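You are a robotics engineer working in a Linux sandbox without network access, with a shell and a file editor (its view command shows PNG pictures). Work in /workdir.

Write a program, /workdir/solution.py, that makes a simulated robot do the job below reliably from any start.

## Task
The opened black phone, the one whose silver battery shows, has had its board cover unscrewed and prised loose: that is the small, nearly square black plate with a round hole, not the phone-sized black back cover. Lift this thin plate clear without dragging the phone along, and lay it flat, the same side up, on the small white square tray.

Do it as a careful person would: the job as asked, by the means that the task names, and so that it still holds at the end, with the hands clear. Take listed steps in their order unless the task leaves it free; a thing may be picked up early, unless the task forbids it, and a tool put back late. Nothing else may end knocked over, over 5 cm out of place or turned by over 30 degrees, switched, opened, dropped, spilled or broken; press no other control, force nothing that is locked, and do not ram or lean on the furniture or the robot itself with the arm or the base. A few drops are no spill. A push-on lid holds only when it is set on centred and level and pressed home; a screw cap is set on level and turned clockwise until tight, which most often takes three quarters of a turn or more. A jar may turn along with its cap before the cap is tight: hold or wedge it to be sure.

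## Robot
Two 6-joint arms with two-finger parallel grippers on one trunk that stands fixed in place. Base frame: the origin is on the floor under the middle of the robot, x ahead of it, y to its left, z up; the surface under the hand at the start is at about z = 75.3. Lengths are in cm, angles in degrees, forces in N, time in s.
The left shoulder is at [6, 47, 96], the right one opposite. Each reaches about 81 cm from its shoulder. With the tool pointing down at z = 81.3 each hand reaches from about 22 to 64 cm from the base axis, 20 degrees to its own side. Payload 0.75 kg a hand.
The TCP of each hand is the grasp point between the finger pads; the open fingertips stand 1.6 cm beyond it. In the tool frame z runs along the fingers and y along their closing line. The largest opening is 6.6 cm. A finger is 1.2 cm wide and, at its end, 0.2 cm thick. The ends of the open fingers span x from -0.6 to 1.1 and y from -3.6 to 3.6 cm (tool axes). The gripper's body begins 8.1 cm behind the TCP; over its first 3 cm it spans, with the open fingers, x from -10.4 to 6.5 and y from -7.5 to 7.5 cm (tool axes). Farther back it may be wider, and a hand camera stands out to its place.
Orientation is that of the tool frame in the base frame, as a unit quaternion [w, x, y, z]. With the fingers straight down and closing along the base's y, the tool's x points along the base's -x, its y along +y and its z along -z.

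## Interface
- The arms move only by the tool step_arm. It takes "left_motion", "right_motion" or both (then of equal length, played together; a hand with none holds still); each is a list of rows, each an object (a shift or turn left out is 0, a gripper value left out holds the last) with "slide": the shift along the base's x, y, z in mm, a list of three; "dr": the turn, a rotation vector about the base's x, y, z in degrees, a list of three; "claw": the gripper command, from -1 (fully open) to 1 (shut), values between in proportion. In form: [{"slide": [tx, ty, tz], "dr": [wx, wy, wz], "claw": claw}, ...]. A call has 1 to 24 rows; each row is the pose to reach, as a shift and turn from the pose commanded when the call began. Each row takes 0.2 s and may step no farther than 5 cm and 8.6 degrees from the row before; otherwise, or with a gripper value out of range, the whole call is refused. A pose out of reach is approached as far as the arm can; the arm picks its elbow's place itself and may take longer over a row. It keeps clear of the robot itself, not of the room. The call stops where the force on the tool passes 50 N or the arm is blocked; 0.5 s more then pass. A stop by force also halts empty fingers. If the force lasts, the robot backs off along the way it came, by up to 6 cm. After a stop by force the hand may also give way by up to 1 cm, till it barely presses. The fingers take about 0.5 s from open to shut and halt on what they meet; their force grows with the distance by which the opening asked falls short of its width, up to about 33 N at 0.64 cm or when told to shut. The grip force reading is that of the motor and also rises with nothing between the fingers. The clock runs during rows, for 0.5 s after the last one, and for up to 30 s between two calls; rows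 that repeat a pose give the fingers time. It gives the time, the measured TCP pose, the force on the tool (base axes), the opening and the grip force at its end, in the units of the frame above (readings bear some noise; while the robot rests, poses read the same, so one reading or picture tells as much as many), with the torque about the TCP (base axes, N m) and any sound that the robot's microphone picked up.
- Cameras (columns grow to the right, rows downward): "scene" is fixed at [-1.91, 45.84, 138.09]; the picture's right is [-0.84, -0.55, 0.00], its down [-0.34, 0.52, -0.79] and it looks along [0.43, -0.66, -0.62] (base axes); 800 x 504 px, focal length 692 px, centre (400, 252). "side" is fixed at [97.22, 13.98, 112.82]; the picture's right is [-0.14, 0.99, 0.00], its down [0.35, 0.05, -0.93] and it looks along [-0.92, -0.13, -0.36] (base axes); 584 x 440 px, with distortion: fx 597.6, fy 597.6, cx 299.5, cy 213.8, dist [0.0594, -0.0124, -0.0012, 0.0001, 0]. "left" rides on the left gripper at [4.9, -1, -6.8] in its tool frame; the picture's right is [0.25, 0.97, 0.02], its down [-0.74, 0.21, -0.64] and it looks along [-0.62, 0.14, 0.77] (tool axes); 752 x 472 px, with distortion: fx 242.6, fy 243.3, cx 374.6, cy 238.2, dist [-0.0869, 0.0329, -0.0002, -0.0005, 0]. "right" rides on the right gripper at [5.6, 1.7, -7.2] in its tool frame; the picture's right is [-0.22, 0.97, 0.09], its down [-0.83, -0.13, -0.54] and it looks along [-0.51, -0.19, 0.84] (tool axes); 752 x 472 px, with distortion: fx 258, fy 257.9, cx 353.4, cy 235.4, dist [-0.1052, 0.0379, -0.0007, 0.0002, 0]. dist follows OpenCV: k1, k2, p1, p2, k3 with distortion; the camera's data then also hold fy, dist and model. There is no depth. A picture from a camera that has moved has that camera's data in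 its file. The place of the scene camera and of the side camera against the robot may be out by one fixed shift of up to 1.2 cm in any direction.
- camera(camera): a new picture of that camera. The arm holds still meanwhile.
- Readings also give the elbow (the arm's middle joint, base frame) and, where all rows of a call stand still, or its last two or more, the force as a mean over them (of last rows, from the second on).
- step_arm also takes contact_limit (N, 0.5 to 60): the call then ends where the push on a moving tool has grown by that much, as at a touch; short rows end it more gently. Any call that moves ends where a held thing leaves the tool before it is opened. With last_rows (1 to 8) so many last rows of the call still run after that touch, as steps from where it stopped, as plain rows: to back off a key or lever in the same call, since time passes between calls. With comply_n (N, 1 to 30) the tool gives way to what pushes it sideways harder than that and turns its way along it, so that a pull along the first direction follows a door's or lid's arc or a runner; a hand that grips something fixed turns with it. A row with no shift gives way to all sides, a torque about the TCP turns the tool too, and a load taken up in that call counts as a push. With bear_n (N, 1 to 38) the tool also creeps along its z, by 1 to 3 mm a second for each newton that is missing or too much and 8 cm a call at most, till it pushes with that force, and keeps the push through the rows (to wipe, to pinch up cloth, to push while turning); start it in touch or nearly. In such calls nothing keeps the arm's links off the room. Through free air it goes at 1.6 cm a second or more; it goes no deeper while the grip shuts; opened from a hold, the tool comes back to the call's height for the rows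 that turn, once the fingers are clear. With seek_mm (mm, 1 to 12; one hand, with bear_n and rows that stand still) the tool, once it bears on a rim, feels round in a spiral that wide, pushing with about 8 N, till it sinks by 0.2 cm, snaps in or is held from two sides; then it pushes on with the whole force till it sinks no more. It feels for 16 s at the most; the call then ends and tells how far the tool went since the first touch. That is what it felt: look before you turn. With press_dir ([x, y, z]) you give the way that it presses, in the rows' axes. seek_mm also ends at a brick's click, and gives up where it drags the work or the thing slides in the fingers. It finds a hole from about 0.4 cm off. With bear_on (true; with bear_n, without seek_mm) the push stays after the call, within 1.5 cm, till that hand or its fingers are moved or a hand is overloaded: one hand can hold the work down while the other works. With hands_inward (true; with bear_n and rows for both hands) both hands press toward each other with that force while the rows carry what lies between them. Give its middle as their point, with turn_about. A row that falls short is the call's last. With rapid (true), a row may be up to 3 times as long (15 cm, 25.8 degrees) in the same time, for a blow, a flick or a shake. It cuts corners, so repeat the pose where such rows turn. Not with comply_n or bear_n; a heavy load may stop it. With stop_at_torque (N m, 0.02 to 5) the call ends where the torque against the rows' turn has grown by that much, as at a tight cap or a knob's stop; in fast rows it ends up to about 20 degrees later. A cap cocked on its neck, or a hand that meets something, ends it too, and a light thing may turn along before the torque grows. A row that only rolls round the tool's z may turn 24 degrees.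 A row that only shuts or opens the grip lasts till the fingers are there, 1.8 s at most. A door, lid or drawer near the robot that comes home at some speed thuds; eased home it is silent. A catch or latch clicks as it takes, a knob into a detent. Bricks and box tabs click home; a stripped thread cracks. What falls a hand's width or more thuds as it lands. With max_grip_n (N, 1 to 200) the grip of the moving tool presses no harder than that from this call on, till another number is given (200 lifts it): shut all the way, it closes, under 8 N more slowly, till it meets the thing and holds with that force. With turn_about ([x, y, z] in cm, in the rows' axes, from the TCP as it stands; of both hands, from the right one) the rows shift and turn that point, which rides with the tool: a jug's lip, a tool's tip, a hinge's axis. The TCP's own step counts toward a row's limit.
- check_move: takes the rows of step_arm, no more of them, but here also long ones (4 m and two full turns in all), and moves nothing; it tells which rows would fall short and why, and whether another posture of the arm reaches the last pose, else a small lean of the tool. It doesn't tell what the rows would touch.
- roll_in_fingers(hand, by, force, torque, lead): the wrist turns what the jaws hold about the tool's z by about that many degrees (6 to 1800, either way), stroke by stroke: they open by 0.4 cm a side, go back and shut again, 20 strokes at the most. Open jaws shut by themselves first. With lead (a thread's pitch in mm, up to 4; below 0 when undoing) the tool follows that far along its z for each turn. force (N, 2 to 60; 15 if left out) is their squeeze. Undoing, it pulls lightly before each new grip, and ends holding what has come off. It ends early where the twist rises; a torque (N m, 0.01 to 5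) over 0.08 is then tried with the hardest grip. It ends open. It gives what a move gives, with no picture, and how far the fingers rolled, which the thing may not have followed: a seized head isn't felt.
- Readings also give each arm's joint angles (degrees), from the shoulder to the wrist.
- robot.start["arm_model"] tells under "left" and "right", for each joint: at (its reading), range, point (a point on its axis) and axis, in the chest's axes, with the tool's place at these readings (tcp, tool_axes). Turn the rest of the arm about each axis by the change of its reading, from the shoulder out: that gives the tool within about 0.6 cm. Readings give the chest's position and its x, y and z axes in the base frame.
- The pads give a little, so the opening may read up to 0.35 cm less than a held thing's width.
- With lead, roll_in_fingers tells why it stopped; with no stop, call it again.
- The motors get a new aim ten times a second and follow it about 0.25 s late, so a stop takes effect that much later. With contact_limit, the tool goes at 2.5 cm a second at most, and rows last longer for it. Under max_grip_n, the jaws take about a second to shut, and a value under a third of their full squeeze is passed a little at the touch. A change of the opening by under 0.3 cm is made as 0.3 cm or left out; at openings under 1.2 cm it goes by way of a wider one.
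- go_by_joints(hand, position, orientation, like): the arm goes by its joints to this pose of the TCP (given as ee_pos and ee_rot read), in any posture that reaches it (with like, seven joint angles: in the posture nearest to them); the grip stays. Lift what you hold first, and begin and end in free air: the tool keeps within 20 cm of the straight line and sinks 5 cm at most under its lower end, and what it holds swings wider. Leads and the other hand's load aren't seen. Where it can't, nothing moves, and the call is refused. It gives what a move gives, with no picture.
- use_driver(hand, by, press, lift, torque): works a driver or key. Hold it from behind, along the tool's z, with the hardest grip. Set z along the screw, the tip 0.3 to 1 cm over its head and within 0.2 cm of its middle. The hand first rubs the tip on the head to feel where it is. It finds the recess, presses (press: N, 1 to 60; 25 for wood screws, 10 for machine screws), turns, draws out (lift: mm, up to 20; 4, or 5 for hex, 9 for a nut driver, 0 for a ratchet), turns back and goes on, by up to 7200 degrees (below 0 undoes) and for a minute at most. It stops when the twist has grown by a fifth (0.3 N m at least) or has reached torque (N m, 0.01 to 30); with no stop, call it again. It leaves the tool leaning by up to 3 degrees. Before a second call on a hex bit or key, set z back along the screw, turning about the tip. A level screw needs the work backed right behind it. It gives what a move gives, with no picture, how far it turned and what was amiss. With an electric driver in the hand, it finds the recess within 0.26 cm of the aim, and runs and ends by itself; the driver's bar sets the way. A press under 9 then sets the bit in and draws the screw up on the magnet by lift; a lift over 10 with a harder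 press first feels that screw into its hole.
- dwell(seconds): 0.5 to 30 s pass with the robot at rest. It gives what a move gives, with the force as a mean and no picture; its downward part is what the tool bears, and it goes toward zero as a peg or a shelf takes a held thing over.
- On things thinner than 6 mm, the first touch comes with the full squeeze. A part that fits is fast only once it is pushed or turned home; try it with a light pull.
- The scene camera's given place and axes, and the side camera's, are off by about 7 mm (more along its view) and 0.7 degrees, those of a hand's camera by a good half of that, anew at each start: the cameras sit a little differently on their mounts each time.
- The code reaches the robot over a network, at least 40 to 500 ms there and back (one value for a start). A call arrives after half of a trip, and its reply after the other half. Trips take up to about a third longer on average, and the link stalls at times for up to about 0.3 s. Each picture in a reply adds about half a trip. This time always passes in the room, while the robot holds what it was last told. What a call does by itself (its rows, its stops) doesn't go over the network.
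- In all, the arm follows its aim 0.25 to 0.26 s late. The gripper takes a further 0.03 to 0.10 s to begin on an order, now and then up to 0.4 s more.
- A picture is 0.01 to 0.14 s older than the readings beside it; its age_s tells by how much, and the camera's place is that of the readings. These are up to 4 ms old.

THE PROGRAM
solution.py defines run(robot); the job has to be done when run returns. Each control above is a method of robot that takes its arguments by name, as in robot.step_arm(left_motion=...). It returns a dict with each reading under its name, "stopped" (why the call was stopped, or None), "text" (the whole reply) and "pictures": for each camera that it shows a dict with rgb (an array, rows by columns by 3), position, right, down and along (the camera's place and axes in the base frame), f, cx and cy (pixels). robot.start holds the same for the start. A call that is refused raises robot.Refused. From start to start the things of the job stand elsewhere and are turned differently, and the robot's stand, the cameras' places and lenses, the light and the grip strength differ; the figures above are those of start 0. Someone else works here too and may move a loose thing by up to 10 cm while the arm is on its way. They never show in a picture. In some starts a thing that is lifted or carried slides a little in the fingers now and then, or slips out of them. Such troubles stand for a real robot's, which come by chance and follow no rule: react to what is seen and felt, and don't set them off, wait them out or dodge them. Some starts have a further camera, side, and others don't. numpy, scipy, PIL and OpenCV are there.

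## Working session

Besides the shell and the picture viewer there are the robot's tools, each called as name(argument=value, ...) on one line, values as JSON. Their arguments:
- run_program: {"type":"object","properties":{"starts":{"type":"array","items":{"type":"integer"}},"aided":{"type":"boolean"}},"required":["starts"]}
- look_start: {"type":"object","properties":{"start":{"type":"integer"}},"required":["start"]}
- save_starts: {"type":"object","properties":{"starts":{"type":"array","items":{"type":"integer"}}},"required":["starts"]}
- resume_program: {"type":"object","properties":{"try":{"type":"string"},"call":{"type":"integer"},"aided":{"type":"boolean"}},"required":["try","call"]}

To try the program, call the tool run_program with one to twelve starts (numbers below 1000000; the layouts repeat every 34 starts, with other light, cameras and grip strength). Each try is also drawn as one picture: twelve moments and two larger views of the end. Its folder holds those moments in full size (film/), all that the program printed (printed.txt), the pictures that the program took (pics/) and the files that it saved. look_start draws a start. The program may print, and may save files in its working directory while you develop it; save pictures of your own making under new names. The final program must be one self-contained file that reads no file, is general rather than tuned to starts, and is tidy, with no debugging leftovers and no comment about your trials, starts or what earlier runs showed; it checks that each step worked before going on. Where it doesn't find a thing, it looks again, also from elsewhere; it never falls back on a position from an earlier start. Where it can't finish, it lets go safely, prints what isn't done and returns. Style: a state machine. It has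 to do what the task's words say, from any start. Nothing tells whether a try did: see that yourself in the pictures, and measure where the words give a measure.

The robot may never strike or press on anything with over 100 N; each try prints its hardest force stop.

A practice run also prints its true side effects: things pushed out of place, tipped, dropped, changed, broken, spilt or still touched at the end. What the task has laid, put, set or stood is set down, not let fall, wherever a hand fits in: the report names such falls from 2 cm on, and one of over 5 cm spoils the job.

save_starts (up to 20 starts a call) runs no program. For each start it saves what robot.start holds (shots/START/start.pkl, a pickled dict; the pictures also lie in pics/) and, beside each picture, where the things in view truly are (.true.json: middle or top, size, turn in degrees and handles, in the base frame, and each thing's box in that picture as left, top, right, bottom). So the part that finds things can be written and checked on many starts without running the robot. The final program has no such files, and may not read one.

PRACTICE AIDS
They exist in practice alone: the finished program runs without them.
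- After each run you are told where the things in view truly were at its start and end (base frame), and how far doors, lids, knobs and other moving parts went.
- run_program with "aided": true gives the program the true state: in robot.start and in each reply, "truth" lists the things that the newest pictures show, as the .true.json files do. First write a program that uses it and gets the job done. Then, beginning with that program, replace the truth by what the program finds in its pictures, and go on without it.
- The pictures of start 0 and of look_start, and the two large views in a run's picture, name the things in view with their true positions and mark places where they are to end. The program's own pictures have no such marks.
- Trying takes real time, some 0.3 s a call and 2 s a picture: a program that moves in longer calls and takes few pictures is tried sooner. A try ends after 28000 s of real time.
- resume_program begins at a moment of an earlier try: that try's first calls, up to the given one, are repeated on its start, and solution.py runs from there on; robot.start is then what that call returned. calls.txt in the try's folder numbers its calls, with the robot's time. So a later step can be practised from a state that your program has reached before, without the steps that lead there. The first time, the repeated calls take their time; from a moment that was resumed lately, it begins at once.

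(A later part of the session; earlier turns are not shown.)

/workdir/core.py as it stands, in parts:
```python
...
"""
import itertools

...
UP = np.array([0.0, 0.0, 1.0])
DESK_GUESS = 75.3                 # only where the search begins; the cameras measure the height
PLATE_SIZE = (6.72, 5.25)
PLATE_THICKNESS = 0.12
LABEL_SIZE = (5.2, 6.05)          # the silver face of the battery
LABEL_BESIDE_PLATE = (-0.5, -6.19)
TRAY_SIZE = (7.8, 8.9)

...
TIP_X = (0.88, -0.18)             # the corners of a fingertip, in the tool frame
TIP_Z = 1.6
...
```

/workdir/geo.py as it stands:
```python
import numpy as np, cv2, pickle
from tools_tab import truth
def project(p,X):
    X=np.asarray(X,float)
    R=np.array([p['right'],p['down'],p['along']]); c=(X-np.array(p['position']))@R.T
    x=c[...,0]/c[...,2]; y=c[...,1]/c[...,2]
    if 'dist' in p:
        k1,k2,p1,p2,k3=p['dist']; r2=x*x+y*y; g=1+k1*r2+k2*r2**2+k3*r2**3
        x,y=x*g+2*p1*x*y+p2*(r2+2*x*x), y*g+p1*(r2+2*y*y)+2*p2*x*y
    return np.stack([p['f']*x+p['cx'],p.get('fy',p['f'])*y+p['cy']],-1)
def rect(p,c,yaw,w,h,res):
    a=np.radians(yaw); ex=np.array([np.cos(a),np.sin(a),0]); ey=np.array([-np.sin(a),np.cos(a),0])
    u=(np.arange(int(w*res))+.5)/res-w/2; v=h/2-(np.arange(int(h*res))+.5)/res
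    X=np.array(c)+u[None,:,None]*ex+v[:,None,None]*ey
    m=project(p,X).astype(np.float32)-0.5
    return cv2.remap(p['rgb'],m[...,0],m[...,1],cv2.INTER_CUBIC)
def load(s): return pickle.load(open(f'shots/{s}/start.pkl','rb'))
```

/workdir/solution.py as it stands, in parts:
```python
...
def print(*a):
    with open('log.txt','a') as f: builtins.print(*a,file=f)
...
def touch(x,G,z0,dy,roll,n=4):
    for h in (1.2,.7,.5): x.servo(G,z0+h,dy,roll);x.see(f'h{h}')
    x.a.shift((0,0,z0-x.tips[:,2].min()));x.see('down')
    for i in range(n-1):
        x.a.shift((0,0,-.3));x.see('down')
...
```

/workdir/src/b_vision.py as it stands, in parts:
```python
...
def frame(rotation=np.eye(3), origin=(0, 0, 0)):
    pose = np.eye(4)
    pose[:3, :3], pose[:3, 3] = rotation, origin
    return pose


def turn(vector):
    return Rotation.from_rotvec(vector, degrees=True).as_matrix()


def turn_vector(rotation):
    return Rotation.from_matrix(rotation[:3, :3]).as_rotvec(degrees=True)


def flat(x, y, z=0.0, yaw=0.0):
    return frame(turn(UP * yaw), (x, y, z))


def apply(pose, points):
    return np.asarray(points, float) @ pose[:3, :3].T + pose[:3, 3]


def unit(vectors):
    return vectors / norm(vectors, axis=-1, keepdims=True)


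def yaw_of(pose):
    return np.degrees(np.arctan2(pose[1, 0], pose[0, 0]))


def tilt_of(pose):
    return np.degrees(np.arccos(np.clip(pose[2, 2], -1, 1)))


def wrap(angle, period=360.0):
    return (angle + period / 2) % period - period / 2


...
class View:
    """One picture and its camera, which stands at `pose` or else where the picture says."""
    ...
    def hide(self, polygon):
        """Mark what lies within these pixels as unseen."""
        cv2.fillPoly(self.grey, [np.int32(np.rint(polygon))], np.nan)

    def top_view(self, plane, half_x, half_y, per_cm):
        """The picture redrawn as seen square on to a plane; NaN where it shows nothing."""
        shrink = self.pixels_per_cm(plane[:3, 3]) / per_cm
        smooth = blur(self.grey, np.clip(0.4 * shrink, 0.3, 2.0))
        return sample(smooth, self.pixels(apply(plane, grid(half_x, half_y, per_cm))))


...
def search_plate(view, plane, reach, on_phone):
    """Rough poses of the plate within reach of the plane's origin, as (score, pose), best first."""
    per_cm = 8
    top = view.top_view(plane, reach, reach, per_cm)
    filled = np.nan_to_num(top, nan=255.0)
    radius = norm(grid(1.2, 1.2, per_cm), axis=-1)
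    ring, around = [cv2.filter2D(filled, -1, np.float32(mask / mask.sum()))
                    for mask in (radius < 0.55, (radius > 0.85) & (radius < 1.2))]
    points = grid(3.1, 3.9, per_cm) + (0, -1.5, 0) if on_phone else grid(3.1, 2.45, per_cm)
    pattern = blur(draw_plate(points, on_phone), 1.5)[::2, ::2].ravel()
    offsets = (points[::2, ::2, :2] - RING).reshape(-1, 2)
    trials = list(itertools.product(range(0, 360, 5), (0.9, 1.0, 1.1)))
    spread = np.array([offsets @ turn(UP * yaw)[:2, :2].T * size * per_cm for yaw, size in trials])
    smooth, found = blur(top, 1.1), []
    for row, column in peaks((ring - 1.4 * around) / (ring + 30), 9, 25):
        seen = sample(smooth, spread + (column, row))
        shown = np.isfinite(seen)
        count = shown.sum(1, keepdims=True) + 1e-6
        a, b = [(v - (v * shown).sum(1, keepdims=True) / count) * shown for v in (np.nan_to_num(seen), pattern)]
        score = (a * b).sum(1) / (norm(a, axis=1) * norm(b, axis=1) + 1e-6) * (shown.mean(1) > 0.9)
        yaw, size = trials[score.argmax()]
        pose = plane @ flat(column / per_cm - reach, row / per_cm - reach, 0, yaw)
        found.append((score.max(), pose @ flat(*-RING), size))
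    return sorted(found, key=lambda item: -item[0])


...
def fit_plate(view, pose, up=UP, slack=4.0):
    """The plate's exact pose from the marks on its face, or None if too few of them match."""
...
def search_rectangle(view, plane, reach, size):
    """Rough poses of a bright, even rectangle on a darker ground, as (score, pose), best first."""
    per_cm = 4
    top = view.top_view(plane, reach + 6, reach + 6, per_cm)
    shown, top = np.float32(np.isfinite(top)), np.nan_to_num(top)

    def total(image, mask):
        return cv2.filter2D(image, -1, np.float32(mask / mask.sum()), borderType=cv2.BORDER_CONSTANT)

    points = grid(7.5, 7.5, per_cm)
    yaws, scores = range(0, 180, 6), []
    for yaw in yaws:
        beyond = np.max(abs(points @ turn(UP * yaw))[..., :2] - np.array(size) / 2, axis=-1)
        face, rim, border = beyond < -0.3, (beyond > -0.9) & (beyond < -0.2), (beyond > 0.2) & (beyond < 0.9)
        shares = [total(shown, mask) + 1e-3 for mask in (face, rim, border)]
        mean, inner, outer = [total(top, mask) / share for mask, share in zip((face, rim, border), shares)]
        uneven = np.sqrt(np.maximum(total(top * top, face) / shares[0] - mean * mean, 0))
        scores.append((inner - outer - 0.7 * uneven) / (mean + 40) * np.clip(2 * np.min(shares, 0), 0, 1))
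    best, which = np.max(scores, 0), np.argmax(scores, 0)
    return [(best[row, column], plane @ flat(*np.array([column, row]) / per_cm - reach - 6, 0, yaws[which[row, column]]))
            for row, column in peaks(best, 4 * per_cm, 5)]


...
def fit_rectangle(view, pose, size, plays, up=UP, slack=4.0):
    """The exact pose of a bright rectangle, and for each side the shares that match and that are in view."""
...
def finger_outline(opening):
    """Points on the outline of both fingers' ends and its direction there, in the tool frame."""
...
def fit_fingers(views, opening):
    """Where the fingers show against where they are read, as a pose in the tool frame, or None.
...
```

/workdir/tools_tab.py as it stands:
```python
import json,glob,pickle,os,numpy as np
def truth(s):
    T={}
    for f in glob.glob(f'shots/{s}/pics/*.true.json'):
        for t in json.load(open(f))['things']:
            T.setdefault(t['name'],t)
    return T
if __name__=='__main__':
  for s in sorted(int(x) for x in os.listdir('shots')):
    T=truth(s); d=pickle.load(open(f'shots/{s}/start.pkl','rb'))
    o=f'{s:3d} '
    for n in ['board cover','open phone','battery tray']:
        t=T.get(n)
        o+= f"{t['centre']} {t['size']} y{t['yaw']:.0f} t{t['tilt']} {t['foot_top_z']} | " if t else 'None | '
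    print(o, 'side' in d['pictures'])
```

```bash
cd /workdir && python3 - <<'E'
s=open('src/b_vision.py').read()
s=s.replace("""    per_cm = 4
    top = view.top_view(plane, reach + 6""","""    per_cm = 3
    top = view.top_view(plane, reach + 6""").replace("range(0, 180, 6), []","range(0, 180, 9), []")
open('src/b_vision.py','w').write(s)
s=open('src/a_head.py').read()
s=s.rstrip()+'''
# The outer corners of the hand's body, in the tool frame.
HAND = [(x, side * y, z) for side in (-1, 1) for x, y, z in
        [(-8.7, 2.2, -10), (-10.4, 2.2, -12.2), (-2.7, 7.5, -8.1), (2.7, 7.5, -8.1), (-3, 5, -5), (6.5, 3, -6.5)]]
DECK_FRONT, DECK_TOP = 17.5, 84.6  # the slab that the arms stand on
REACH = 58.7                      # from shoulder to wrist, with the elbow still bent
SHOULDER = np.eye(6)[1]

OPEN_TO_TAKE, PINCH, OPEN_TO_LEAVE = 5.9, 4.85, 5.7
PINCH_FORCE = 10
CARRY_HEIGHT = 2.6                # over the desk
MAX_PINCHES = 12
'''
open('src/a_head.py','w').write(s)
E
cat > src/c_find.py <<'E'


def hide_fingers(view, tool, opening):
    points, _ = finger_outline(opening)
    for pixels in view.pixels(apply(tool, points)).reshape(2, -1, 2):
        far, near = pixels[12:32], pixels[32:]
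        view.hide([edge[0] + share * (edge[-1] - edge[0])
                   for edge, share in ((near, 20), (near, -0.2), (far, -0.1), (far, 20))])


def hide_plate(view, plate):
    corners = np.array([(1, 1, 0), (1, -1, 0), (-1, -1, 0), (-1, 1, 0)]) * (*PLATE_SIZE, 0) * 0.51
    view.hide(view.pixels(apply(plate, corners)))


def spot_plate(view, plane, reach, on_phone):
    """The plate's rough pose in a distant view, or None."""
    found = search_plate(view, plane, reach, on_phone)
    return found[0][1] if found and found[0][0] > (0.9 if on_phone else 0.75) else None


def find_plate(view, plane, reach):
    """The plate's exact pose in a close view, or None."""
    eye = view.pose[:3, 3]
    for on_phone in (False, True):
        for score, pose, size in search_plate(view, plane, reach, on_phone)[:3]:
            if score > 0.55:
                pose = fit_plate(view, frame(pose[:3, :3], eye + (pose[:3, 3] - eye) / size))
                if pose is not None:
                    return pose
    return None


def follow_plate(view, guess):
    """The plate's exact pose, at or near where it is expected, or None."""
    pose = fit_plate(view, guess)
    return find_plate(view, guess, 14) if pose is None else pose


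def find_label(view, seat):
    """The pose of the battery's face beside the plate's seat, or None if it isn't there."""
    guess = seat @ flat(*LABEL_BESIDE_PLATE, -PLATE_THICKNESS)
    pose, matching, shown = fit_rectangle(view, guess, LABEL_SIZE, (0.6, 0.25, 0.1))
    return pose if matching.sum() > max(1.2, 0.6 * shown.sum()) else None


def rate_tray(view, guess):
    """How much like the tray the thing near this pose is (0 if unlike), and its exact pose."""
    pose, matching, shown = fit_rectangle(view, guess, TRAY_SIZE, (1.0, 0.4, 0.15))
    if matching.sum() < 1.2 or np.sort(matching)[1] < 0.1 or tilt_of(pose) > 9:
        return 0, pose
    seen, expected = [norm(p[:3, 3] - view.pose[:3, 3]) for p in (pose, guess)]
    wrong_size = abs(seen - expected) / (0.06 * expected + 1.5)
    share = matching.sum() / shown.sum()
    return (share > 0.72 and wrong_size < 1) * (share + 0.05 * matching.sum() - 0.2 * wrong_size - tilt_of(pose) / 50), pose


def find_tray(view, plane, reach):
    """The tray's pose within reach of the plane's origin, or None."""
    guesses = [plane] + [pose for score, pose in search_rectangle(view, plane, reach, TRAY_SIZE) if score > 0.1]
    rating, pose = max((rate_tray(view, guess @ flat(0, 0, 0, yaw)) for guess in guesses for yaw in (0, 90)),
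                       key=lambda item: item[0])
    find_tray.info = rating  #DBG
    return pose if rating > 0.72 else None
E
cat > src/d_arm.py <<'E'


# ---------------------------------------------------------------- the arms

class Blocked(Exception):
    """A move was cut short."""


class Arm:
    """One arm: its kinematics, its camera, its latest readings and its moves.

    Friction makes the shoulder stand still for several degrees of command whenever it
    reverses, while the other joints follow at once. So moves are made by joints, and
    the shoulder alone takes the hand into and out of touch.
    """

    JOINTS = [0, 1, 3, 4, 5, 6]

    def __init__(self, robot, name):
        self.robot, self.name = robot, name
        model = robot.start["arm_model"][name]
        chest = frame(np.transpose(robot.start["chest axes"]), robot.start["chest position"])
        self.home = np.array(model["at"])[self.JOINTS]
        self.limits = np.array(model["range"])[self.JOINTS]
        self.pivots = apply(chest, model["point"])[self.JOINTS]
        self.axes = unit(np.array(model["axis"])[self.JOINTS] @ chest[:3, :3].T)
        self.home_pose = chest @ frame(np.transpose(model["tool_axes"]), model["tcp"])
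        self.shoulder, self.wrist = self.pivots[1], apply(inv(self.home_pose), self.pivots[4])
        self.full_opening = robot.start[name + "_grip_width"]
        self.skew = np.eye(4)             # how the hand is truly turned against its reading
        self.rising = False               # whether the shoulder last turned upward
        self.read(robot.start)
        self.finger_pictures = [robot.start["pictures"][name]]
        self.mount = self.eye = inv(self.pose) @ View(self.finger_pictures[0]).pose
        self.calibrated = False

    def read(self, reply):
        w, *xyz = reply[self.name + "_ee_rot"]
        self.pose = frame(Rotation.from_quat([*xyz, w]).as_matrix(), reply[self.name + "_ee_pos"]) @ self.skew
        self.joints = np.array(reply[self.name + "_joint angles"])[self.JOINTS]
        self.opening = reply[self.name + "_grip_width"]
        self.reply = reply  #DBG

    def look(self):
        return View(take_picture(self.robot, self.name), self.pose @ self.eye)

    def look_and_calibrate(self):
        """Look, and place the camera against the fingers that it shows. The jaws must be fully open."""
        self.finger_pictures = self.finger_pictures[-2:] + [take_picture(self.robot, self.name)]
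        offset = fit_fingers([View(picture, self.mount) for picture in self.finger_pictures], self.full_opening)
        log("fingers", *fit_fingers.info)  #DBG
        if offset is not None:
            self.eye, self.calibrated = inv(offset) @ self.mount, True
        return View(self.finger_pictures[-1], self.pose @ self.eye)

    def level_by(self, seen):
        """Correct the hand's tilt by a thing just seen that lies flat; gives that thing's corrected pose."""
        righting = Rotation.align_vectors([UP], [seen[:3, 2]])[0].as_matrix()
        before, change = self.pose, frame(self.pose[:3, :3].T @ righting @ self.pose[:3, :3])
        self.skew, self.pose = self.skew @ change, self.pose @ change
        return self.pose @ inv(before) @ seen

    def forward(self, joints, held=np.eye(4)):
        """The pose of the tool, or of a frame that rides with it, and its Jacobian per degree."""
        chain, axes, pivots = np.eye(4), [], []
        for rotation, axis, pivot in zip(turn(self.axes * (joints - self.home)[:, None]), self.axes, self.pivots):
            axes.append(chain[:3, :3] @ axis)
            pivots.append(apply(chain, pivot))
            chain = chain @ frame(rotation, pivot - rotation @ pivot)
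        pose = chain @ self.home_pose @ self.skew @ held
        return pose, np.vstack([np.radians(np.cross(axes, pose[:3, 3] - np.array(pivots))).T, np.transpose(axes)])

    def inverse(self, pose, joints):
        """The joint angles for this pose that lie nearest to the given ones, or None."""
        weight = np.array([1, 1, 1, 0.35, 0.35, 0.35])
        for _ in range(60):
            reached, jacobian = self.forward(joints)
            error = weight * np.r_[pose[:3, 3] - reached[:3, 3], turn_vector(pose @ inv(reached))]
            if norm(error) < 0.02:
                return joints
            step = np.linalg.lstsq(np.vstack([weight[:, None] * jacobian, 0.012 * np.eye(6)]),
                                   np.r_[error, np.zeros(6)], rcond=None)[0]
            joints = joints + step * min(1, 20 / abs(step).max())
        return None

    def posture(self, pose, spare=0.0):
        """The joint angles for this pose, or None if it is over `spare` cm too far or too near the deck."""
        stretch, corners = apply(pose @ inv(self.skew), self.wrist) - self.shoulder, apply(pose, HAND)
        off_deck = np.maximum(corners[:, 0] - DECK_FRONT, corners[:, 2] - DECK_TOP).min()
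        if norm(stretch) > REACH + spare or off_deck < 3 - spare:
            return None
        seed = np.array([np.degrees(np.arctan2(stretch[1], stretch[0])), 35, 80, 0, 50, 0])
        seed[5] = yaw_of(inv(self.forward(seed)[0]) @ pose)
        joints = self.inverse(pose, seed)
        if joints is None or joints[4] < 15 - 5 * spare:
            return None
        joints, margin = wrap(joints), np.array([5, 2, 5, 5, 5, 10]) * (1 - 0.7 * spare)
        return joints if np.all(abs(joints - self.limits.mean(1)) < np.ptp(self.limits, axis=1) / 2 - margin) else None

    def play(self, rows, **options):
        reply = self.robot.step_arm(**{self.name + "_motion": rows}, **options)
        self.read(reply)
        if reply["stopped"]:
            raise Blocked(reply["stopped"])

    def jaws(self, opening):
        claw = float(np.clip(1 - 2 * opening / self.full_opening, -1, 1))
        self.play([{"claw": claw}] * 6, max_grip_n=PINCH_FORCE)

    def swing(self, change, pace=2.0):
        """Turn the joints evenly by these angles, `pace` degrees a row, and let the arm settle."""
        count = int(norm(change) / pace) + 1
        poses = [self.forward(self.joints + change * min(row / count, 1))[0] for row in range(count + 2)]
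        for first in range(0, count, 23):
            origin = poses[first]
            self.play([{"slide": (10 * (pose[:3, 3] - origin[:3, 3])).tolist(),
                        "dr": turn_vector(pose @ inv(origin)).tolist()} for pose in poses[first + 1:first + 24]])
        self.rising = self.rising and change[1] < 0.3

    def lever(self):
        """How far a degree of the shoulder lowers the hand."""
        return -self.forward(self.joints)[1][2, 1]

    def sink(self, depth):
        self.swing(SHOULDER * depth / self.lever(), 0.7)

    def rise(self, height):
        """Lift the hand by the shoulder alone until it has truly gone up by about this much."""
        goal = self.pose[2, 3] + height
        for _ in range(14):
            self.sink(-max(0.8 * (goal - self.pose[2, 3]), 0.6))
            if self.pose[2, 3] > goal - 0.3:
                break
        self.rising = True

    def go(self, joints, pace=2.5):
        """Go to these joint angles without sagging on the way."""
        if joints[1] < self.joints[1] - 0.7 and not self.rising:
            self.rise(0.7)
        self.swing(joints - self.joints, pace)

    def correction(self, held, error):
        """The joint changes that move a held frame by this small error, given in its own axes.

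        Roll and the place along the closing line count most; the elbow is spared where they allow.
        """
        pose, jacobian = self.forward(self.joints, held)
        jacobian = np.kron(np.eye(2), pose[:3, :3].T) @ jacobian
        weight = 1 / np.array([0.2, 0.03, 0.03, 0.1, 1.0, 0.4])
        return np.linalg.lstsq(np.vstack([weight[:, None] * jacobian, np.diag([0, 0, 0.5, 0.2, 0.2, 0.2])]),
                               np.r_[weight * error, np.zeros(6)], rcond=None)[0]


def take_picture(robot, camera):
    return robot.camera(camera=camera)["pictures"][camera]
E
cat > src/e_plan.py <<'E'


# ---------------------------------------------------------------- planning

class Grip:
    """A way to pinch the plate: from which end, and with how much lean away from the camera."""

    def __init__(self, end, lean):
        self.end, self.lean = end, lean
        rotation = turn(UP * end) @ np.diag([1.0, -1, -1]) @ turn((0, lean, 0))
        lowest = (np.interp(lean, (-6, 6), TIP_X), 0, TIP_Z)
        self.tool = frame(rotation, -rotation @ lowest - PLATE_THICKNESS * UP)   # in the plate's frame

    def lookout(self):
        """The tool's pose, in the plate's frame, from which the camera has the plate in plain view."""
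        return Grip(self.end, max(self.lean, 25)).tool @ flat(2.5, 0, -10)


def plan_laying(arm, grip, tray, joints, free_x, spare=0.0):
    """The best turn of the plate against the tray, as (cost, turn), or None.

    Lengthwise is best, as the plate then lies between the tray's ridges; but the hand's low
    parts should stay short of free_x, beyond which other things may stand.
    """
    options = []
    for (skew, misfit), end in itertools.product([(0, 0), (90, 1.5), (15, 2), (-15, 2), (45, 5), (-45, 5)], (0, 180)):
        tool = tray @ flat(0, 0, PLATE_THICKNESS, skew + end) @ grip.tool
        there = arm.posture(tool, spare)
        if there is not None:
            corners = apply(tool, HAND)
            low = corners[corners[:, 2] < tray[2, 3] + 9.5]
            overhang = max(low[:, 0].max() - max(free_x, tray[0, 3] + 5), 0)
            twist = abs((there - joints) @ (-1, 0, 0, 0.7, 0, 1))
            options.append((misfit + 0.7 * overhang + (twist / 100) ** 2, skew + end))
    return min(options, default=None)


def plan_taking(arms, plate, tray, free_x, favourite):
    """The arm and grip that serve both places best, or None."""
    options = []
    for arm, end, spare in itertools.product(arms, (0, 180), (0.0, 0.7)):
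        for lean in range(0, 45, 2):
            grip = Grip(end, lean)
            joints = arm.posture(plate @ grip.tool, spare)
            laying = None if joints is None else plan_laying(arm, grip, tray, joints, free_x, spare)
            if laying and arm.posture(plate @ grip.lookout(), 1.2) is not None:
                cost = laying[0] + (lean / 15) ** 2 + 6 * spare + 3 * ((arm, end) != favourite)
                options.append((cost, arm, grip))
                if laying[0] < 3:
                    break
    return min(options, key=lambda option: option[0])[1:] if options else None
E
cat > build.sh <<'E'
cd /workdir; cat src/*.py > core.py; cat dev_tail.txt >> core.py
E
cat > dev_tail.txt <<'E'


np.set_printoptions(precision=2,suppress=True,linewidth=200)
def log(*a):
    import re
    with open('log.txt','a') as f: f.write(re.sub(r' +',' ',' '.join('%.2f'%x if isinstance(x,float) else str(x) for x in a)).replace('[ ','[').replace(' ]',']')+'\n')
def show(p): return None if p is None else np.r_[p[:3,3].round(1),round(yaw_of(p)),round(tilt_of(p),1)]
E
sh build.sh; cat > t5.py <<'E'
from geo import *
from core import *
import time
for s in range(34):
    S=load(s);T=truth(s)
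    class R: start=S
    arms=[Arm(R,h) for h in('right','left')];P,Y=[flat(*T[k]['centre'],T[k]['yaw']) for k in('board cover','battery tray')]
    t=time.time();r=plan_taking(arms,P,Y,P[0,3]+8,None)
    if r is None: print(s,None);continue
    a,g=r;q=a.posture(P@g.tool,.7);c,tn=plan_laying(a,g,Y,q,P[0,3]+8);G=Y@flat(0,0,0,tn)
    print(s,a.name[0],g.end,g.lean,'turn',tn,'c%.1f'%c,'low az',round((yaw_of(G)+180+g.end)%360),'x%.0f'%Y[0,3],q[[1,2,5]].astype(int),a.posture(G@g.tool,1).astype(int),'%.1fs'%(time.time()-t))
E
python3 t5.py
```

```text
0 l 180 20 turn 90 c2.4 low az 101 x42 [ 39  90 116] [ 53  64  41  10  56 149] 0.3s
1 l 0 0 turn 180 c0.4 low az 339 x30 [ 29 106 -29] [64 57 52  0 70 43] 0.3s
2 r 0 12 turn 180 c0.7 low az 351 x34 [ 63  40 144] [45 39 92 11 56 47] 0.3s
3 r 0 26 turn 0 c0.1 low az 293 x36 [ 62  43 142] [ 37  34 102  38  42  75] 0.3s
4 r 0 12 turn 0 c2.6 low az 312 x34 [ 62  40 146] [46 36 94 16 48 83] 0.6s
5 r 0 16 turn 90 c1.6 low az 233 x43 [ 63  40 144] [ 41  37  95   5  32 163] 0.4s
6 l 0 0 turn 0 c0.6 low az 348 x35 [ 28 108 -31] [59 59 48  0 71 47] 0.2s
7 r 0 38 turn 270 c2.0 low az 249 x46 [ 66  41 126] [ 27  36 107  77  24  68] 0.3s
8 l 180 12 turn 165 c2.0 low az 97 x31 [ 34 100 130] [ 65  64  40   3  62 161] 0.6s
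9 l 180 0 turn 0 c0.8 low az 4 x28 [ 28 107 146] [63 46 75  0 58 67] 0.2s
10 r 0 16 turn 90 c1.5 low az 256 x30 [ 64  41 155] [ 53  30 112  15  22 144] 0.5s
11 r 0 0 turn 180 c0.0 low az 262 x37 [ 53  58 154] [ 29  23 118   0  37 127] 0.4s
12 r 0 20 turn 0 c0.2 low az 303 x30 [ 64  40 150] [ 47  34 105  31  39  79] 0.6s
13 r 0 4 turn 0 c1.9 low az 322 x40 [ 62  43 151] [36 35 97  5 48 71] 0.3s
14 r 0 14 turn 270 c1.7 low az 314 x41 [ 62  40 142] [42 48 71 15 61 80] 0.4s
15 r 0 0 turn 180 c0.0 low az 291 x36 [ 60  45 151] [ 43  31 103   0  44 112] 0.3s
16 r 0 0 turn 180 c0.2 low az 264 x33 [ 47  69 134] [-48  28 108   0  42  47] 0.3s
17 r 0 28 turn 270 c4.1 low az 281 x40 [ 63  42 141] [ 30  33 105  44  39  75] 0.6s
18 l 180 10 turn 90 c1.5 low az 91 x30 [ 30 108 131] [ 65  64  41   4  64 155] 0.5s
19 l 180 0 turn 0 c0.0 low az 72 x30 [ 37  92 143] [ 64  56  55   0  67 136] 0.2s
20 r 0 28 turn 180 c1.7 low az 39 x24 [ 56  59 142] [55 40 94  7 72 11] 0.3s
21 r 0 28 turn 90 c1.6 low az 230 x47 [ 64  40 140] [ 33  33 106  30  15 136] 0.2s
22 l 180 0 turn 180 c0.8 low az 358 x37 [ 35  96 140] [56 61 47  0 71 54] 0.2s
23 r 0 0 turn 180 c0.2 low az 311 x31 [ 51  64 160] [ 32  17 133   0  29  81] 0.4s
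24 r 0 8 turn 0 c2.3 low az 285 x42 [ 62  40 154] [ 43  43  80   8  52 112] 0.3s
25 r 0 28 turn 0 c0.2 low az 304 x36 [ 64  43 132] [43 44 85 36 51 75] 0.4s
26 r 0 20 turn 15 c2.4 low az 332 x25 [ 52  64 138] [ 50  32 107  27  47  59] 0.3s
27 r 0 0 turn 0 c0.2 low az 274 x36 [ 63  40 155] [ 34  25 118   0  35 120] 0.3s
28 r 0 18 turn 270 c2.7 low az 18 x25 [ 54  62 148] [56 40 91 12 62 31] 0.3s
29 r 0 22 turn 270 c2.2 low az 350 x24 [ 49  72 141] [54 38 96 23 57 49] 0.4s
30 r 0 10 turn 0 c0.4 low az 327 x29 [ 60  44 146] [55 37 92 12 51 79] 0.4s
31 r 0 40 turn 15 c2.0 low az 240 x44 [ 64  46 118] [ 35  34 111 101  15  58] 0.3s
32 r 0 0 turn 180 c0.8 low az 358 x30 [ 59  47 152] [58 37 93  0 48 59] 0.3s
33 r 0 26 turn 270 c1.7 low az 307 x33 [ 64  41 138] [42 38 97 36 47 69] 0.4s
```

```bash
cd /workdir && python3 - <<'E'
s=open('src/b_vision.py').read()
s=s.replace('''    """Rough poses of the plate within reach of the plane's origin, as (score, pose), best first."""
    per_cm = 8
    top = view.top_view(plane, reach, reach, per_cm)''','''    """Rough poses of the plate within reach of the plane's origin, as (score, pose, scale), best first."""
    per_cm, reach = 8, np.broadcast_to(reach, 2)
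    top = view.top_view(plane, *reach, per_cm)''')
s=s.replace("pose = plane @ flat(column / per_cm - reach, row / per_cm - reach, 0, yaw)","pose = plane @ flat(*np.array([column, row]) / per_cm - reach, 0, yaw)")
s=s.replace('''    per_cm = 3
    top = view.top_view(plane, reach + 6, reach + 6, per_cm)''','''    per_cm, reach = 3, np.broadcast_to(reach, 2) + 6
    top = view.top_view(plane, *reach, per_cm)''').replace("/ per_cm - reach - 6, 0,","/ per_cm - reach, 0,")
open('src/b_vision.py','w').write(s)
s=open('src/d_arm.py').read()
a=s.index('    def correction');b=s.index('def take_picture')
s=s[:a]+'''    def correction(self, held, target):
        """How to bring a frame that rides with the tool onto a target near it.

        Gives its height over the target, the error (shift and turn, in its own axes) that would be left
        after coming down by the shoulder alone, and the joint changes that leave none. Roll and the
        place along the closing line count most; the elbow is spared where they allow.
        """
        offset = inv(self.pose @ held) @ target
        error = np.r_[offset[:3, 3], turn_vector(offset)]
        pose, jacobian = self.forward(self.joints, held)
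        jacobian = np.kron(np.eye(2), pose[:3, :3].T) @ jacobian
        weight = 1 / np.array([0.2, 0.03, 0.03, 0.1, 1.0, 0.4])
        change = np.linalg.lstsq(np.vstack([weight[:, None] * jacobian, np.diag([0, 0, 0.5, 0.2, 0.2, 0.2])]),
                                 np.r_[weight * error, np.zeros(6)], rcond=None)[0]
        return -error[2], error - jacobian[:, 1] * error[2] / jacobian[2, 1], change

    def park(self):
        """Fold the arm away in front of its shoulder."""
        if self.pose[2, 3] < DESK_GUESS + 12:
            self.rise(DESK_GUESS + 14 - self.pose[2, 3])
        if norm(PARKED - self.joints) > 10:
            self.swing(PARKED - self.joints, 2.5)


'''+s[b:]
open('src/d_arm.py','w').write(s)
s=open('src/a_head.py').read()
s=s.replace("SHOULDER = np.eye(6)[1]\n","SHOULDER = np.eye(6)[1]\nPARKED = np.array([0, -17, 110, 0, 87, 0])\n").replace("import itertools","import collections\nimport itertools")
open('src/a_head.py','w').write(s)
E
cat > src/f_job.py <<'E'


# ---------------------------------------------------------------- the job

class GiveUp(Exception):
    """The job can't be finished."""


class LostSight(Exception):
    """The thing that the hand is steering for isn't where it was."""


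def apart(one, other):
    return norm((one - other)[:2, 3])


class Job:
    """A state machine: each state is a method that does one step, checks it and returns the next state.

    survey -> approach -> touch -> pinch -> lift -> carry -> set_down -> release -> inspect
    """

    def __init__(self, robot):
        self.robot = robot
        self.arms = [Arm(robot, name) for name in ("right", "left")]
        self.fixed_cameras = [name for name in ("scene", "side") if name in robot.start["pictures"]]
        self.arm = self.grip = None
        self.plate = self.tray = None     # where they were last seen
        self.seat = None                  # where the plate lay on the phone
        self.held = None                  # the plate in the tool frame, while it is held
        self.on_phone = True
        self.desk = DESK_GUESS
        self.roll = 0.0                   # learnt from pinches that miss
        self.visits = collections.Counter()

    def run(self):
        state = self.survey
        try:
            while state:
                self.visits[state] += 1
                log("==", state.__name__, max(a.reply["clock"] for a in self.arms))  #DBG
                if self.visits[state] > MAX_VISITS:
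                    raise GiveUp(f"the step '{state.__name__}' came up too often")
                try:
                    state = state()
                except (Blocked, LostSight) as trouble:
                    log("trouble", repr(trouble))  #DBG
                    state = self.back_off
            print("Done: the board cover lies flat on the tray.")
        except (GiveUp, self.robot.Refused) as reason:
            self.let_go()
            print(f"Not done: the board cover isn't known to lie on the tray; {reason}.")

    # ------------------------------------------------------------ states

    def survey(self):
        """Find plate and tray from afar."""
        plate = tray = None
        for view in self.wide_views():
            if plate is None:
                plate = spot_plate(view, flat(42, 0, self.desk + 0.5), WORKSPACE, self.on_phone)
            if tray is None:
                tray = find_tray(view, flat(42, 0, self.desk), WORKSPACE)
            log("survey", show(plate), show(tray), find_tray.info)  #DBG
            if plate is not None and tray is not None:
                self.plate, self.tray = plate, flat(*tray[:2, 3], self.desk, yaw_of(tray))
                return self.approach
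        raise GiveUp(f"no camera shows the {'board cover' if plate is None else 'tray'}")

    def approach(self):
        """Bring the hand that serves best over the plate, and see the plate from there."""
        self.arm, self.grip = arm, grip = self.choose_grip()
        for other in self.arms:
            if other is not arm:
                other.park()
        if arm.opening < arm.full_opening - 0.1:
            arm.jaws(arm.full_opening)
        self.travel(self.plate @ grip.lookout())
        seen = find_plate(arm.look_and_calibrate(), self.plate, 18)
        log("seen", show(seen))  #DBG
        if seen is None:
            arm.park()
            return self.survey
        expected, self.plate = self.plate, arm.level_by(seen)
        chosen, better = self.choose_grip()
        if apart(self.plate, expected) > 4 or not arm.calibrated or (chosen, better.end) != (arm, grip.end):
            return self.approach
        self.grip = better
        return self.touch

    def touch(self):
        """Set the fingertips down, level, on either side of the plate."""
        arm, held = self.arm, inv(self.grip.tool)
        arm.jaws(OPEN_TO_TAKE)

        def locate():
            seen = follow_plate(arm.look(), self.plate)
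            if seen is None or apart(seen, self.plate) > 2.5:
                raise LostSight
            self.plate = arm.level_by(seen)
            return self.plate @ frame(turn((self.roll, 0, 0)))

        if (arm.pose @ held - self.plate)[2, 3] > 4:
            self.go_near(self.plate @ self.grip.tool, 3)
        self.hover(held, locate, (0.5, 0.1, 1, 0.25, 3, 1.2))
        self.land(held, locate, 0.6)
        return self.pinch

    def pinch(self):
        """Close on the plate's edges. If a finger rides over it instead, roll that finger lower next time."""
        arm = self.arm
        arm.jaws(PINCH)
        seen = follow_plate(arm.look(), self.plate)
        if seen is None:
            raise LostSight
        self.plate, offset = seen, inv(arm.pose @ inv(self.grip.tool)) @ seen
        log("pinch", arm.opening, arm.reply[arm.name + "_grip_force"], offset[:3, 3], turn_vector(offset))  #DBG
        if self.on_phone:
            self.seat, self.desk = seen, seen[2, 3] - SEAT_HEIGHT
        if self.gripping():
            self.held = inv(self.grip.tool)
            return self.lift
        self.roll = np.clip(self.roll - 0.6 * np.sign(offset[1, 3]) * (abs(offset[1, 3]) > 0.1), -1.8, 1.8)
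        return self.back_off

    def lift(self):
        """Lift the plate clear, and see that it came and that the phone stayed."""
        arm = self.arm
        arm.rise(self.desk + CARRY_HEIGHT - self.plate[2, 3])
        view = self.look_past_plate()
        if self.on_phone:
            label = find_label(view, self.seat)
            log("label", show(label), show(self.plate))  #DBG
            if label is not None and self.plate[2, 3] - label[2, 3] < 0.6:
                self.put_down()
                return self.back_off
            self.on_phone = False
        return self.carry

    def carry(self):
        """Take the plate to the tray in short stages, low over the desk."""
        arm = self.arm
        self.look_for_tray()
        for _ in range(40):
            way = self.laying()[1] - arm.joints
            here, there = arm.pose @ self.held, arm.forward(arm.joints + way, self.held)[0]
            stages = max(apart(here, there) / 4, norm(way) / 25)
            log("carry", show(here), arm.opening)  #DBG
            if stages < 0.3:
                return self.set_down
            stage = arm.joints + way / np.ceil(stages)
            ahead = arm.forward(stage, self.held)[0]
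            level = flat(*ahead[:2, 3], self.desk + CARRY_HEIGHT, yaw_of(ahead)) @ inv(self.held)
            joints = arm.inverse(level, stage)
            arm.go(stage if joints is None else joints, 2.0)
            if not self.gripping():
                return self.back_off
        raise GiveUp("the arm doesn't get to the tray")

    def set_down(self):
        """Steer the plate over the middle of the tray and lower it until it rests."""
        arm, laid = self.arm, flat(0, 0, PLATE_THICKNESS, self.laying()[0])

        def locate():
            seen = find_tray(self.look_past_plate(), self.tray, 4)
            log("tray", show(seen), find_tray.info)  #DBG
            if seen is None or apart(seen, self.tray) > 4:
                raise LostSight
            self.tray = flat(*seen[:3, 3], yaw_of(self.tray) + wrap(yaw_of(seen) - yaw_of(self.tray), 90))
            return self.tray @ laid

        self.hover(self.held, locate, (0.25, 0.2, 1, 1.5, 2.5, 2))
        self.land(self.held, locate, 0.3)
        return self.release

    def release(self):
        self.arm.jaws(OPEN_TO_LEAVE)
        self.held = None
        self.arm.rise(2)
        return self.inspect

    def inspect(self):
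        """See from above that the plate lies flat on the tray, and take the hand away."""
        arm = self.arm
        self.travel(flat(0, 0, 5) @ arm.pose, 0)
        view = arm.look()
        plate = follow_plate(view, self.plate)
        if plate is None:
            arm.park()
            return self.survey
        hide_fingers(view, arm.pose, arm.opening)
        hide_plate(view, plate)
        tray, self.plate = find_tray(view, self.tray, 12), plate
        if tray is None:
            arm.park()
            return self.survey
        offset, self.tray = inv(tray) @ plate, tray
        log("final", offset[:3, 3], turn_vector(offset))  #DBG
        if abs(offset[:2, 3]).max() > 1.2 or tilt_of(offset) > 6:
            return self.approach
        arm.rise(8)
        return None

    def back_off(self):
        """After a miss, a slip, a stop or a loss of sight: get clear, and go on from what the hand then holds."""
        arm = self.arm
        if arm is None:
            return self.survey
        if self.held is not None and self.gripping():
            return self.carry
        self.held = None
        arm.jaws(OPEN_TO_TAKE)
        arm.rise(max(self.desk + 4.2 - arm.pose[2, 3], 1))
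        seen = find_plate(arm.look(), flat(*arm.pose[:2, 3], self.desk + 0.5), 18)
        log("seen", show(seen))  #DBG
        if seen is None:
            arm.park()
            return self.survey
        self.plate, offset = seen, inv(arm.pose @ inv(self.grip.tool)) @ seen
        beneath = norm(offset[:2, 3]) < 2.5 and abs(yaw_of(offset)) < 10
        return self.touch if beneath and arm.posture(seen @ self.grip.tool, 1) is not None else self.approach

    # ------------------------------------------------------------ seeing

    def wide_views(self):
        """Ever more views of the desk: as things stand, with the arms folded away, then from the hands."""
        for name in self.fixed_cameras[:1]:
            yield View(take_picture(self.robot, name))
        for arm in self.arms:
            arm.park()
        for name in self.fixed_cameras:
            yield View(take_picture(self.robot, name))
        for arm, inward in zip(self.arms, (1, -1)):
            for bearing in (55, 15, -30):
                arm.swing(np.array([inward * bearing, 15, 70, 0, 80, 0]) - arm.joints, 2.5)
                yield arm.look()
            arm.park()

    def look_past_plate(self):
        """Look, make sure of the plate in the fingers, and give the view with both blanked out."""
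        arm = self.arm
        view = arm.look()
        seen = follow_plate(view, arm.pose @ self.held)
        if seen is None or not self.gripping():
            raise LostSight
        offset = inv(arm.pose @ self.held) @ seen
        if norm(offset[:3, 3]) > 0.1 or tilt_of(offset) > 2: log("in hand", offset[:3, 3], turn_vector(offset))  #DBG
        self.held[:] = self.held @ flat(*offset[:2, 3], 0, yaw_of(offset))
        self.plate = seen
        hide_fingers(view, arm.pose, arm.opening)
        hide_plate(view, seen)
        return view

    def look_for_tray(self):
        """With the plate in hand, see where the tray stands now."""
        for name in [None] + self.fixed_cameras:
            view = View(take_picture(self.robot, name)) if name else self.look_past_plate()
            seen = find_tray(view, flat(*self.tray[:2, 3], self.desk + 0.2, yaw_of(self.tray)), 12)
            log("tray by", name, show(seen), find_tray.info)  #DBG
            if seen is not None:
                self.tray = flat(*seen[:2, 3], self.desk + 0.2, yaw_of(seen))
                return

    def gripping(self):
        return PINCH + 0.15 < self.arm.opening < PLATE_SIZE[1] + 0.2

    # ------------------------------------------------------------ moving

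    def free_x(self):
        return (self.plate if self.on_phone else self.seat)[0, 3] + 8

    def choose_grip(self):
        choice = plan_taking(self.arms, self.plate, self.tray, self.free_x(), self.grip and (self.arm, self.grip.end))
        if choice is None:
            raise GiveUp("neither arm reaches both the board cover and the tray")
        log("grip", choice[0].name, choice[1].end, choice[1].lean)  #DBG
        return choice

    def laying(self):
        """The plate's turn against the tray, and the joint angles that hold it so at carrying height."""
        arm = self.arm
        for spare in (0, 0.7, 1):
            plan = plan_laying(arm, self.grip, self.tray, arm.joints, self.free_x(), spare)
            joints = plan and arm.posture(self.tray @ flat(0, 0, CARRY_HEIGHT, plan[1]) @ inv(self.held), 1.3)
            if joints is not None:
                return plan[1], joints
        raise GiveUp("the tray is out of reach")

    def travel(self, pose, arch=4):
        """Go to a pose in free air, coming down on it from `arch` degrees of the shoulder higher."""
        joints = self.arm.posture(pose, 1.3)
        if joints is not None:
            self.arm.go(joints - arch * SHOULDER)
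            self.arm.go(joints)

    def go_near(self, pose, height):
        """Take up the joint angles of this pose, but for the shoulder, which stays this much higher."""
        joints = self.arm.posture(pose, 1.3)
        if joints is None:
            raise LostSight
        self.arm.go(joints - SHOULDER * height / self.arm.lever())

    def hover(self, held, locate, tolerance):
        """Steer by the camera until a frame on the tool is just over its target and would land within tolerance."""
        arm = self.arm
        for attempt in range(24):
            gap, miss, change = arm.correction(held, locate())
            log("hover", gap, miss[[0, 1, 3, 4, 5]], change)  #DBG
            if gap < HOVER + 0.4 and np.all(abs(miss) < np.array(tolerance) * max(1, attempt / 10)):
                return
            room = change[1] * arm.lever()
            if room < 0.15:
                arm.rise(HOVER - room)
            else:
                change[1] = 0.8 * max(room - HOVER, 0) / arm.lever()
                arm.swing(change, 1.0)
        raise Blocked("the hand doesn't settle")

    def land(self, held, locate, press):
        """Come down by the shoulder until the camera shows the hand at rest, with this much more commanded."""
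        arm, gap, pressed = self.arm, None, 0
        for _ in range(20):
            step = 0.35
            arm.sink(step)
            before, (gap, miss, _) = gap, arm.correction(held, locate())
            log("land", gap, miss[[0, 1, 3, 4, 5]], arm.reply[arm.name + "_contact_force"][2])  #DBG
            pressed = pressed + step if before is not None and before - gap < 0.08 and gap < 0.3 else 0
            if pressed >= press:
                return miss
        raise Blocked("the hand doesn't come down")


def run(robot):
    Job(robot).run()
E
sed -i 's/^MAX_PINCHES = 12/HOVER = 0.6\nMAX_VISITS = 20/; s/^TRAY_SIZE = (7.8, 8.9)/TRAY_SIZE = (7.8, 8.9)\nSEAT_HEIGHT = 0.85                # of the plate on the phone, over the desk\nWORKSPACE = (32, 100)             # half sizes of the searched part of the desk/' src/a_head.py; sh build.sh; cp core.py solution.py; python3 -c "import solution"
```

```text
(no output)
```

run_program(starts=[3], aided=true)

```text
start 3: the program crashed; ended at 320 s after 232 calls; force stops 0; side effects: none; picture: runs/009_start3/film.png
truly, at the start (base frame, cm): board cover middle [41.3, 9.3, 76.6], turned 84.0 degrees; battery tray middle [36.1, -12.7, 75.9], turned 113.0 degrees; open phone middle [45.5, 8.4, 76.1], turned 84.0 degrees; phone battery middle [46.7, 8.2, 76.3], turned 84.0 degrees; phone middle [56.0, -41.4, 79.8], turned -168.0 degrees; phone middle [57.1, -41.2, 79.9], turned -168.0 degrees; phone middle [58.0, -40.7, 79.8], turned -168.0 degrees; phone middle [59.0, -40.6, 79.9], turned -168.0 degrees; phone frame middle [59.9, -40.1, 79.8], turned -168.0 degrees; speaker cover middle [52.0, 7.7, 76.4], turned 84.0 degrees; phone middle [60.9, -39.3, 79.5], turned -168.0 degrees;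 phone middle [61.6, -38.3, 79.3], turned -168.0 degrees; phone middle [62.5, -38.6, 79.9], turned -168.0 degrees; phone middle [64.3, -36.5, 79.8], turned -168.0 degrees; phone middle [63.7, -38.4, 79.8], turned -168.0 degrees; wrist strap middle [64.4, -14.4, 76.7], its own corners [[71.5, -16.4, 76.6], [71.7, -14.4, 76.6], [71.7, -14.4, 76.4], [71.5, -16.4, 76.4]], 54% lying open
truly, at the end (base frame, cm): board cover middle [40.9, 9.1, 76.5], turned 83.0 degrees; battery tray middle [36.1, -12.7, 75.9], turned 113.0 degrees; bottle cap middle [56.8, 56.5, 89.4], turned 68.0 degrees; phone middle [56.0, -41.4, 79.8], turned -168.0 degrees; tool pot middle [52.5, -60.6, 80.1], turned 45.0 degrees; phone middle [57.1, -41.2, 79.9], turned -168.0 degrees; distilled water bottle middle [56.8, 56.5, 82.7], turned 68.0 degrees; phone middle [58.0, -40.7, 79.8], turned -168.0 degrees; phone middle [59.0, -40.6, 79.9], turned -168.0 degrees; phone frame middle [59.9, -40.1, 79.8], turned -168.0 degrees; swabs drawer middle [39.8, 79.2, 88.0], slid to -0.0 (shut 0.0, open 9.0); phone middle [60.9, -39.3, 79.5], turned -168.0 degrees; phone middle [61.6, -38.3, 79.3], turned -168.0 degrees; phone middle [62.5, -38.6, 79.9], turned -168.0 degrees; batteries drawer middle [51.4, 78.0, 88.0], slid to 0.0 (shut 0.0, open 9.0); phone middle [63.7, -38.4, 79.8], turned -168.0 degrees
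truly, parts that move: key tag turns from -85 (shut) to 85 (open) degrees: -0.3 at the start, -0.3 to -0.3 on the way, -0.3 at the end; swabs drawer slides from 0 (shut) to 90 (open) mm: -0 at the start, -0 to -0 on the way, -0 at the end; swivel cap turns from 0 (shut) to 360 (open) degrees: 0 at the start, 0 to 0 on the way, 0 at the end; cameras drawer slides from 0 (shut) to 90 (open) mm: 0 at the start, 0 to 0 on the way, 0 at the end; batteries drawer slides from 0 (shut) to 90 (open) mm: 0 at the start, 0 to 0 on the way, 0 at the end; boards drawer slides from 0 (shut) to 90 (open) mm: 0 at the start, 0 to 0 on the way, 0 at the end; keys drawer slides from 0 (shut) to 90 (open) mm: -0 at the start, -0 to -0 on the way, -0 at the end
Traceback (most recent call last):
  File "solution.py", line 704, in run
    state = state()
  File "solution.py", line 731, in approach
    self.arm, self.grip = arm, grip = self.choose_grip()
                                      ~~~~~~~~~~~~~~~~^^
  File "solution.py", line 934, in choose_grip
    raise GiveUp("neither arm reaches both the board cover and the tray")
<run_path>.GiveUp: neither arm reaches both the board cover and the tray

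During handling of the above exception, another exception occurred:

Traceback (most recent call last):
  File "solution.py", line 993, in run
    Job(robot).run()
    ~~~~~~~~~~~~~~^^
  File "solution.py", line 710, in run
    self.let_go()
    ^^^^^^^^^^^
AttributeError: 'Job' object has no attribute 'let_go'
```

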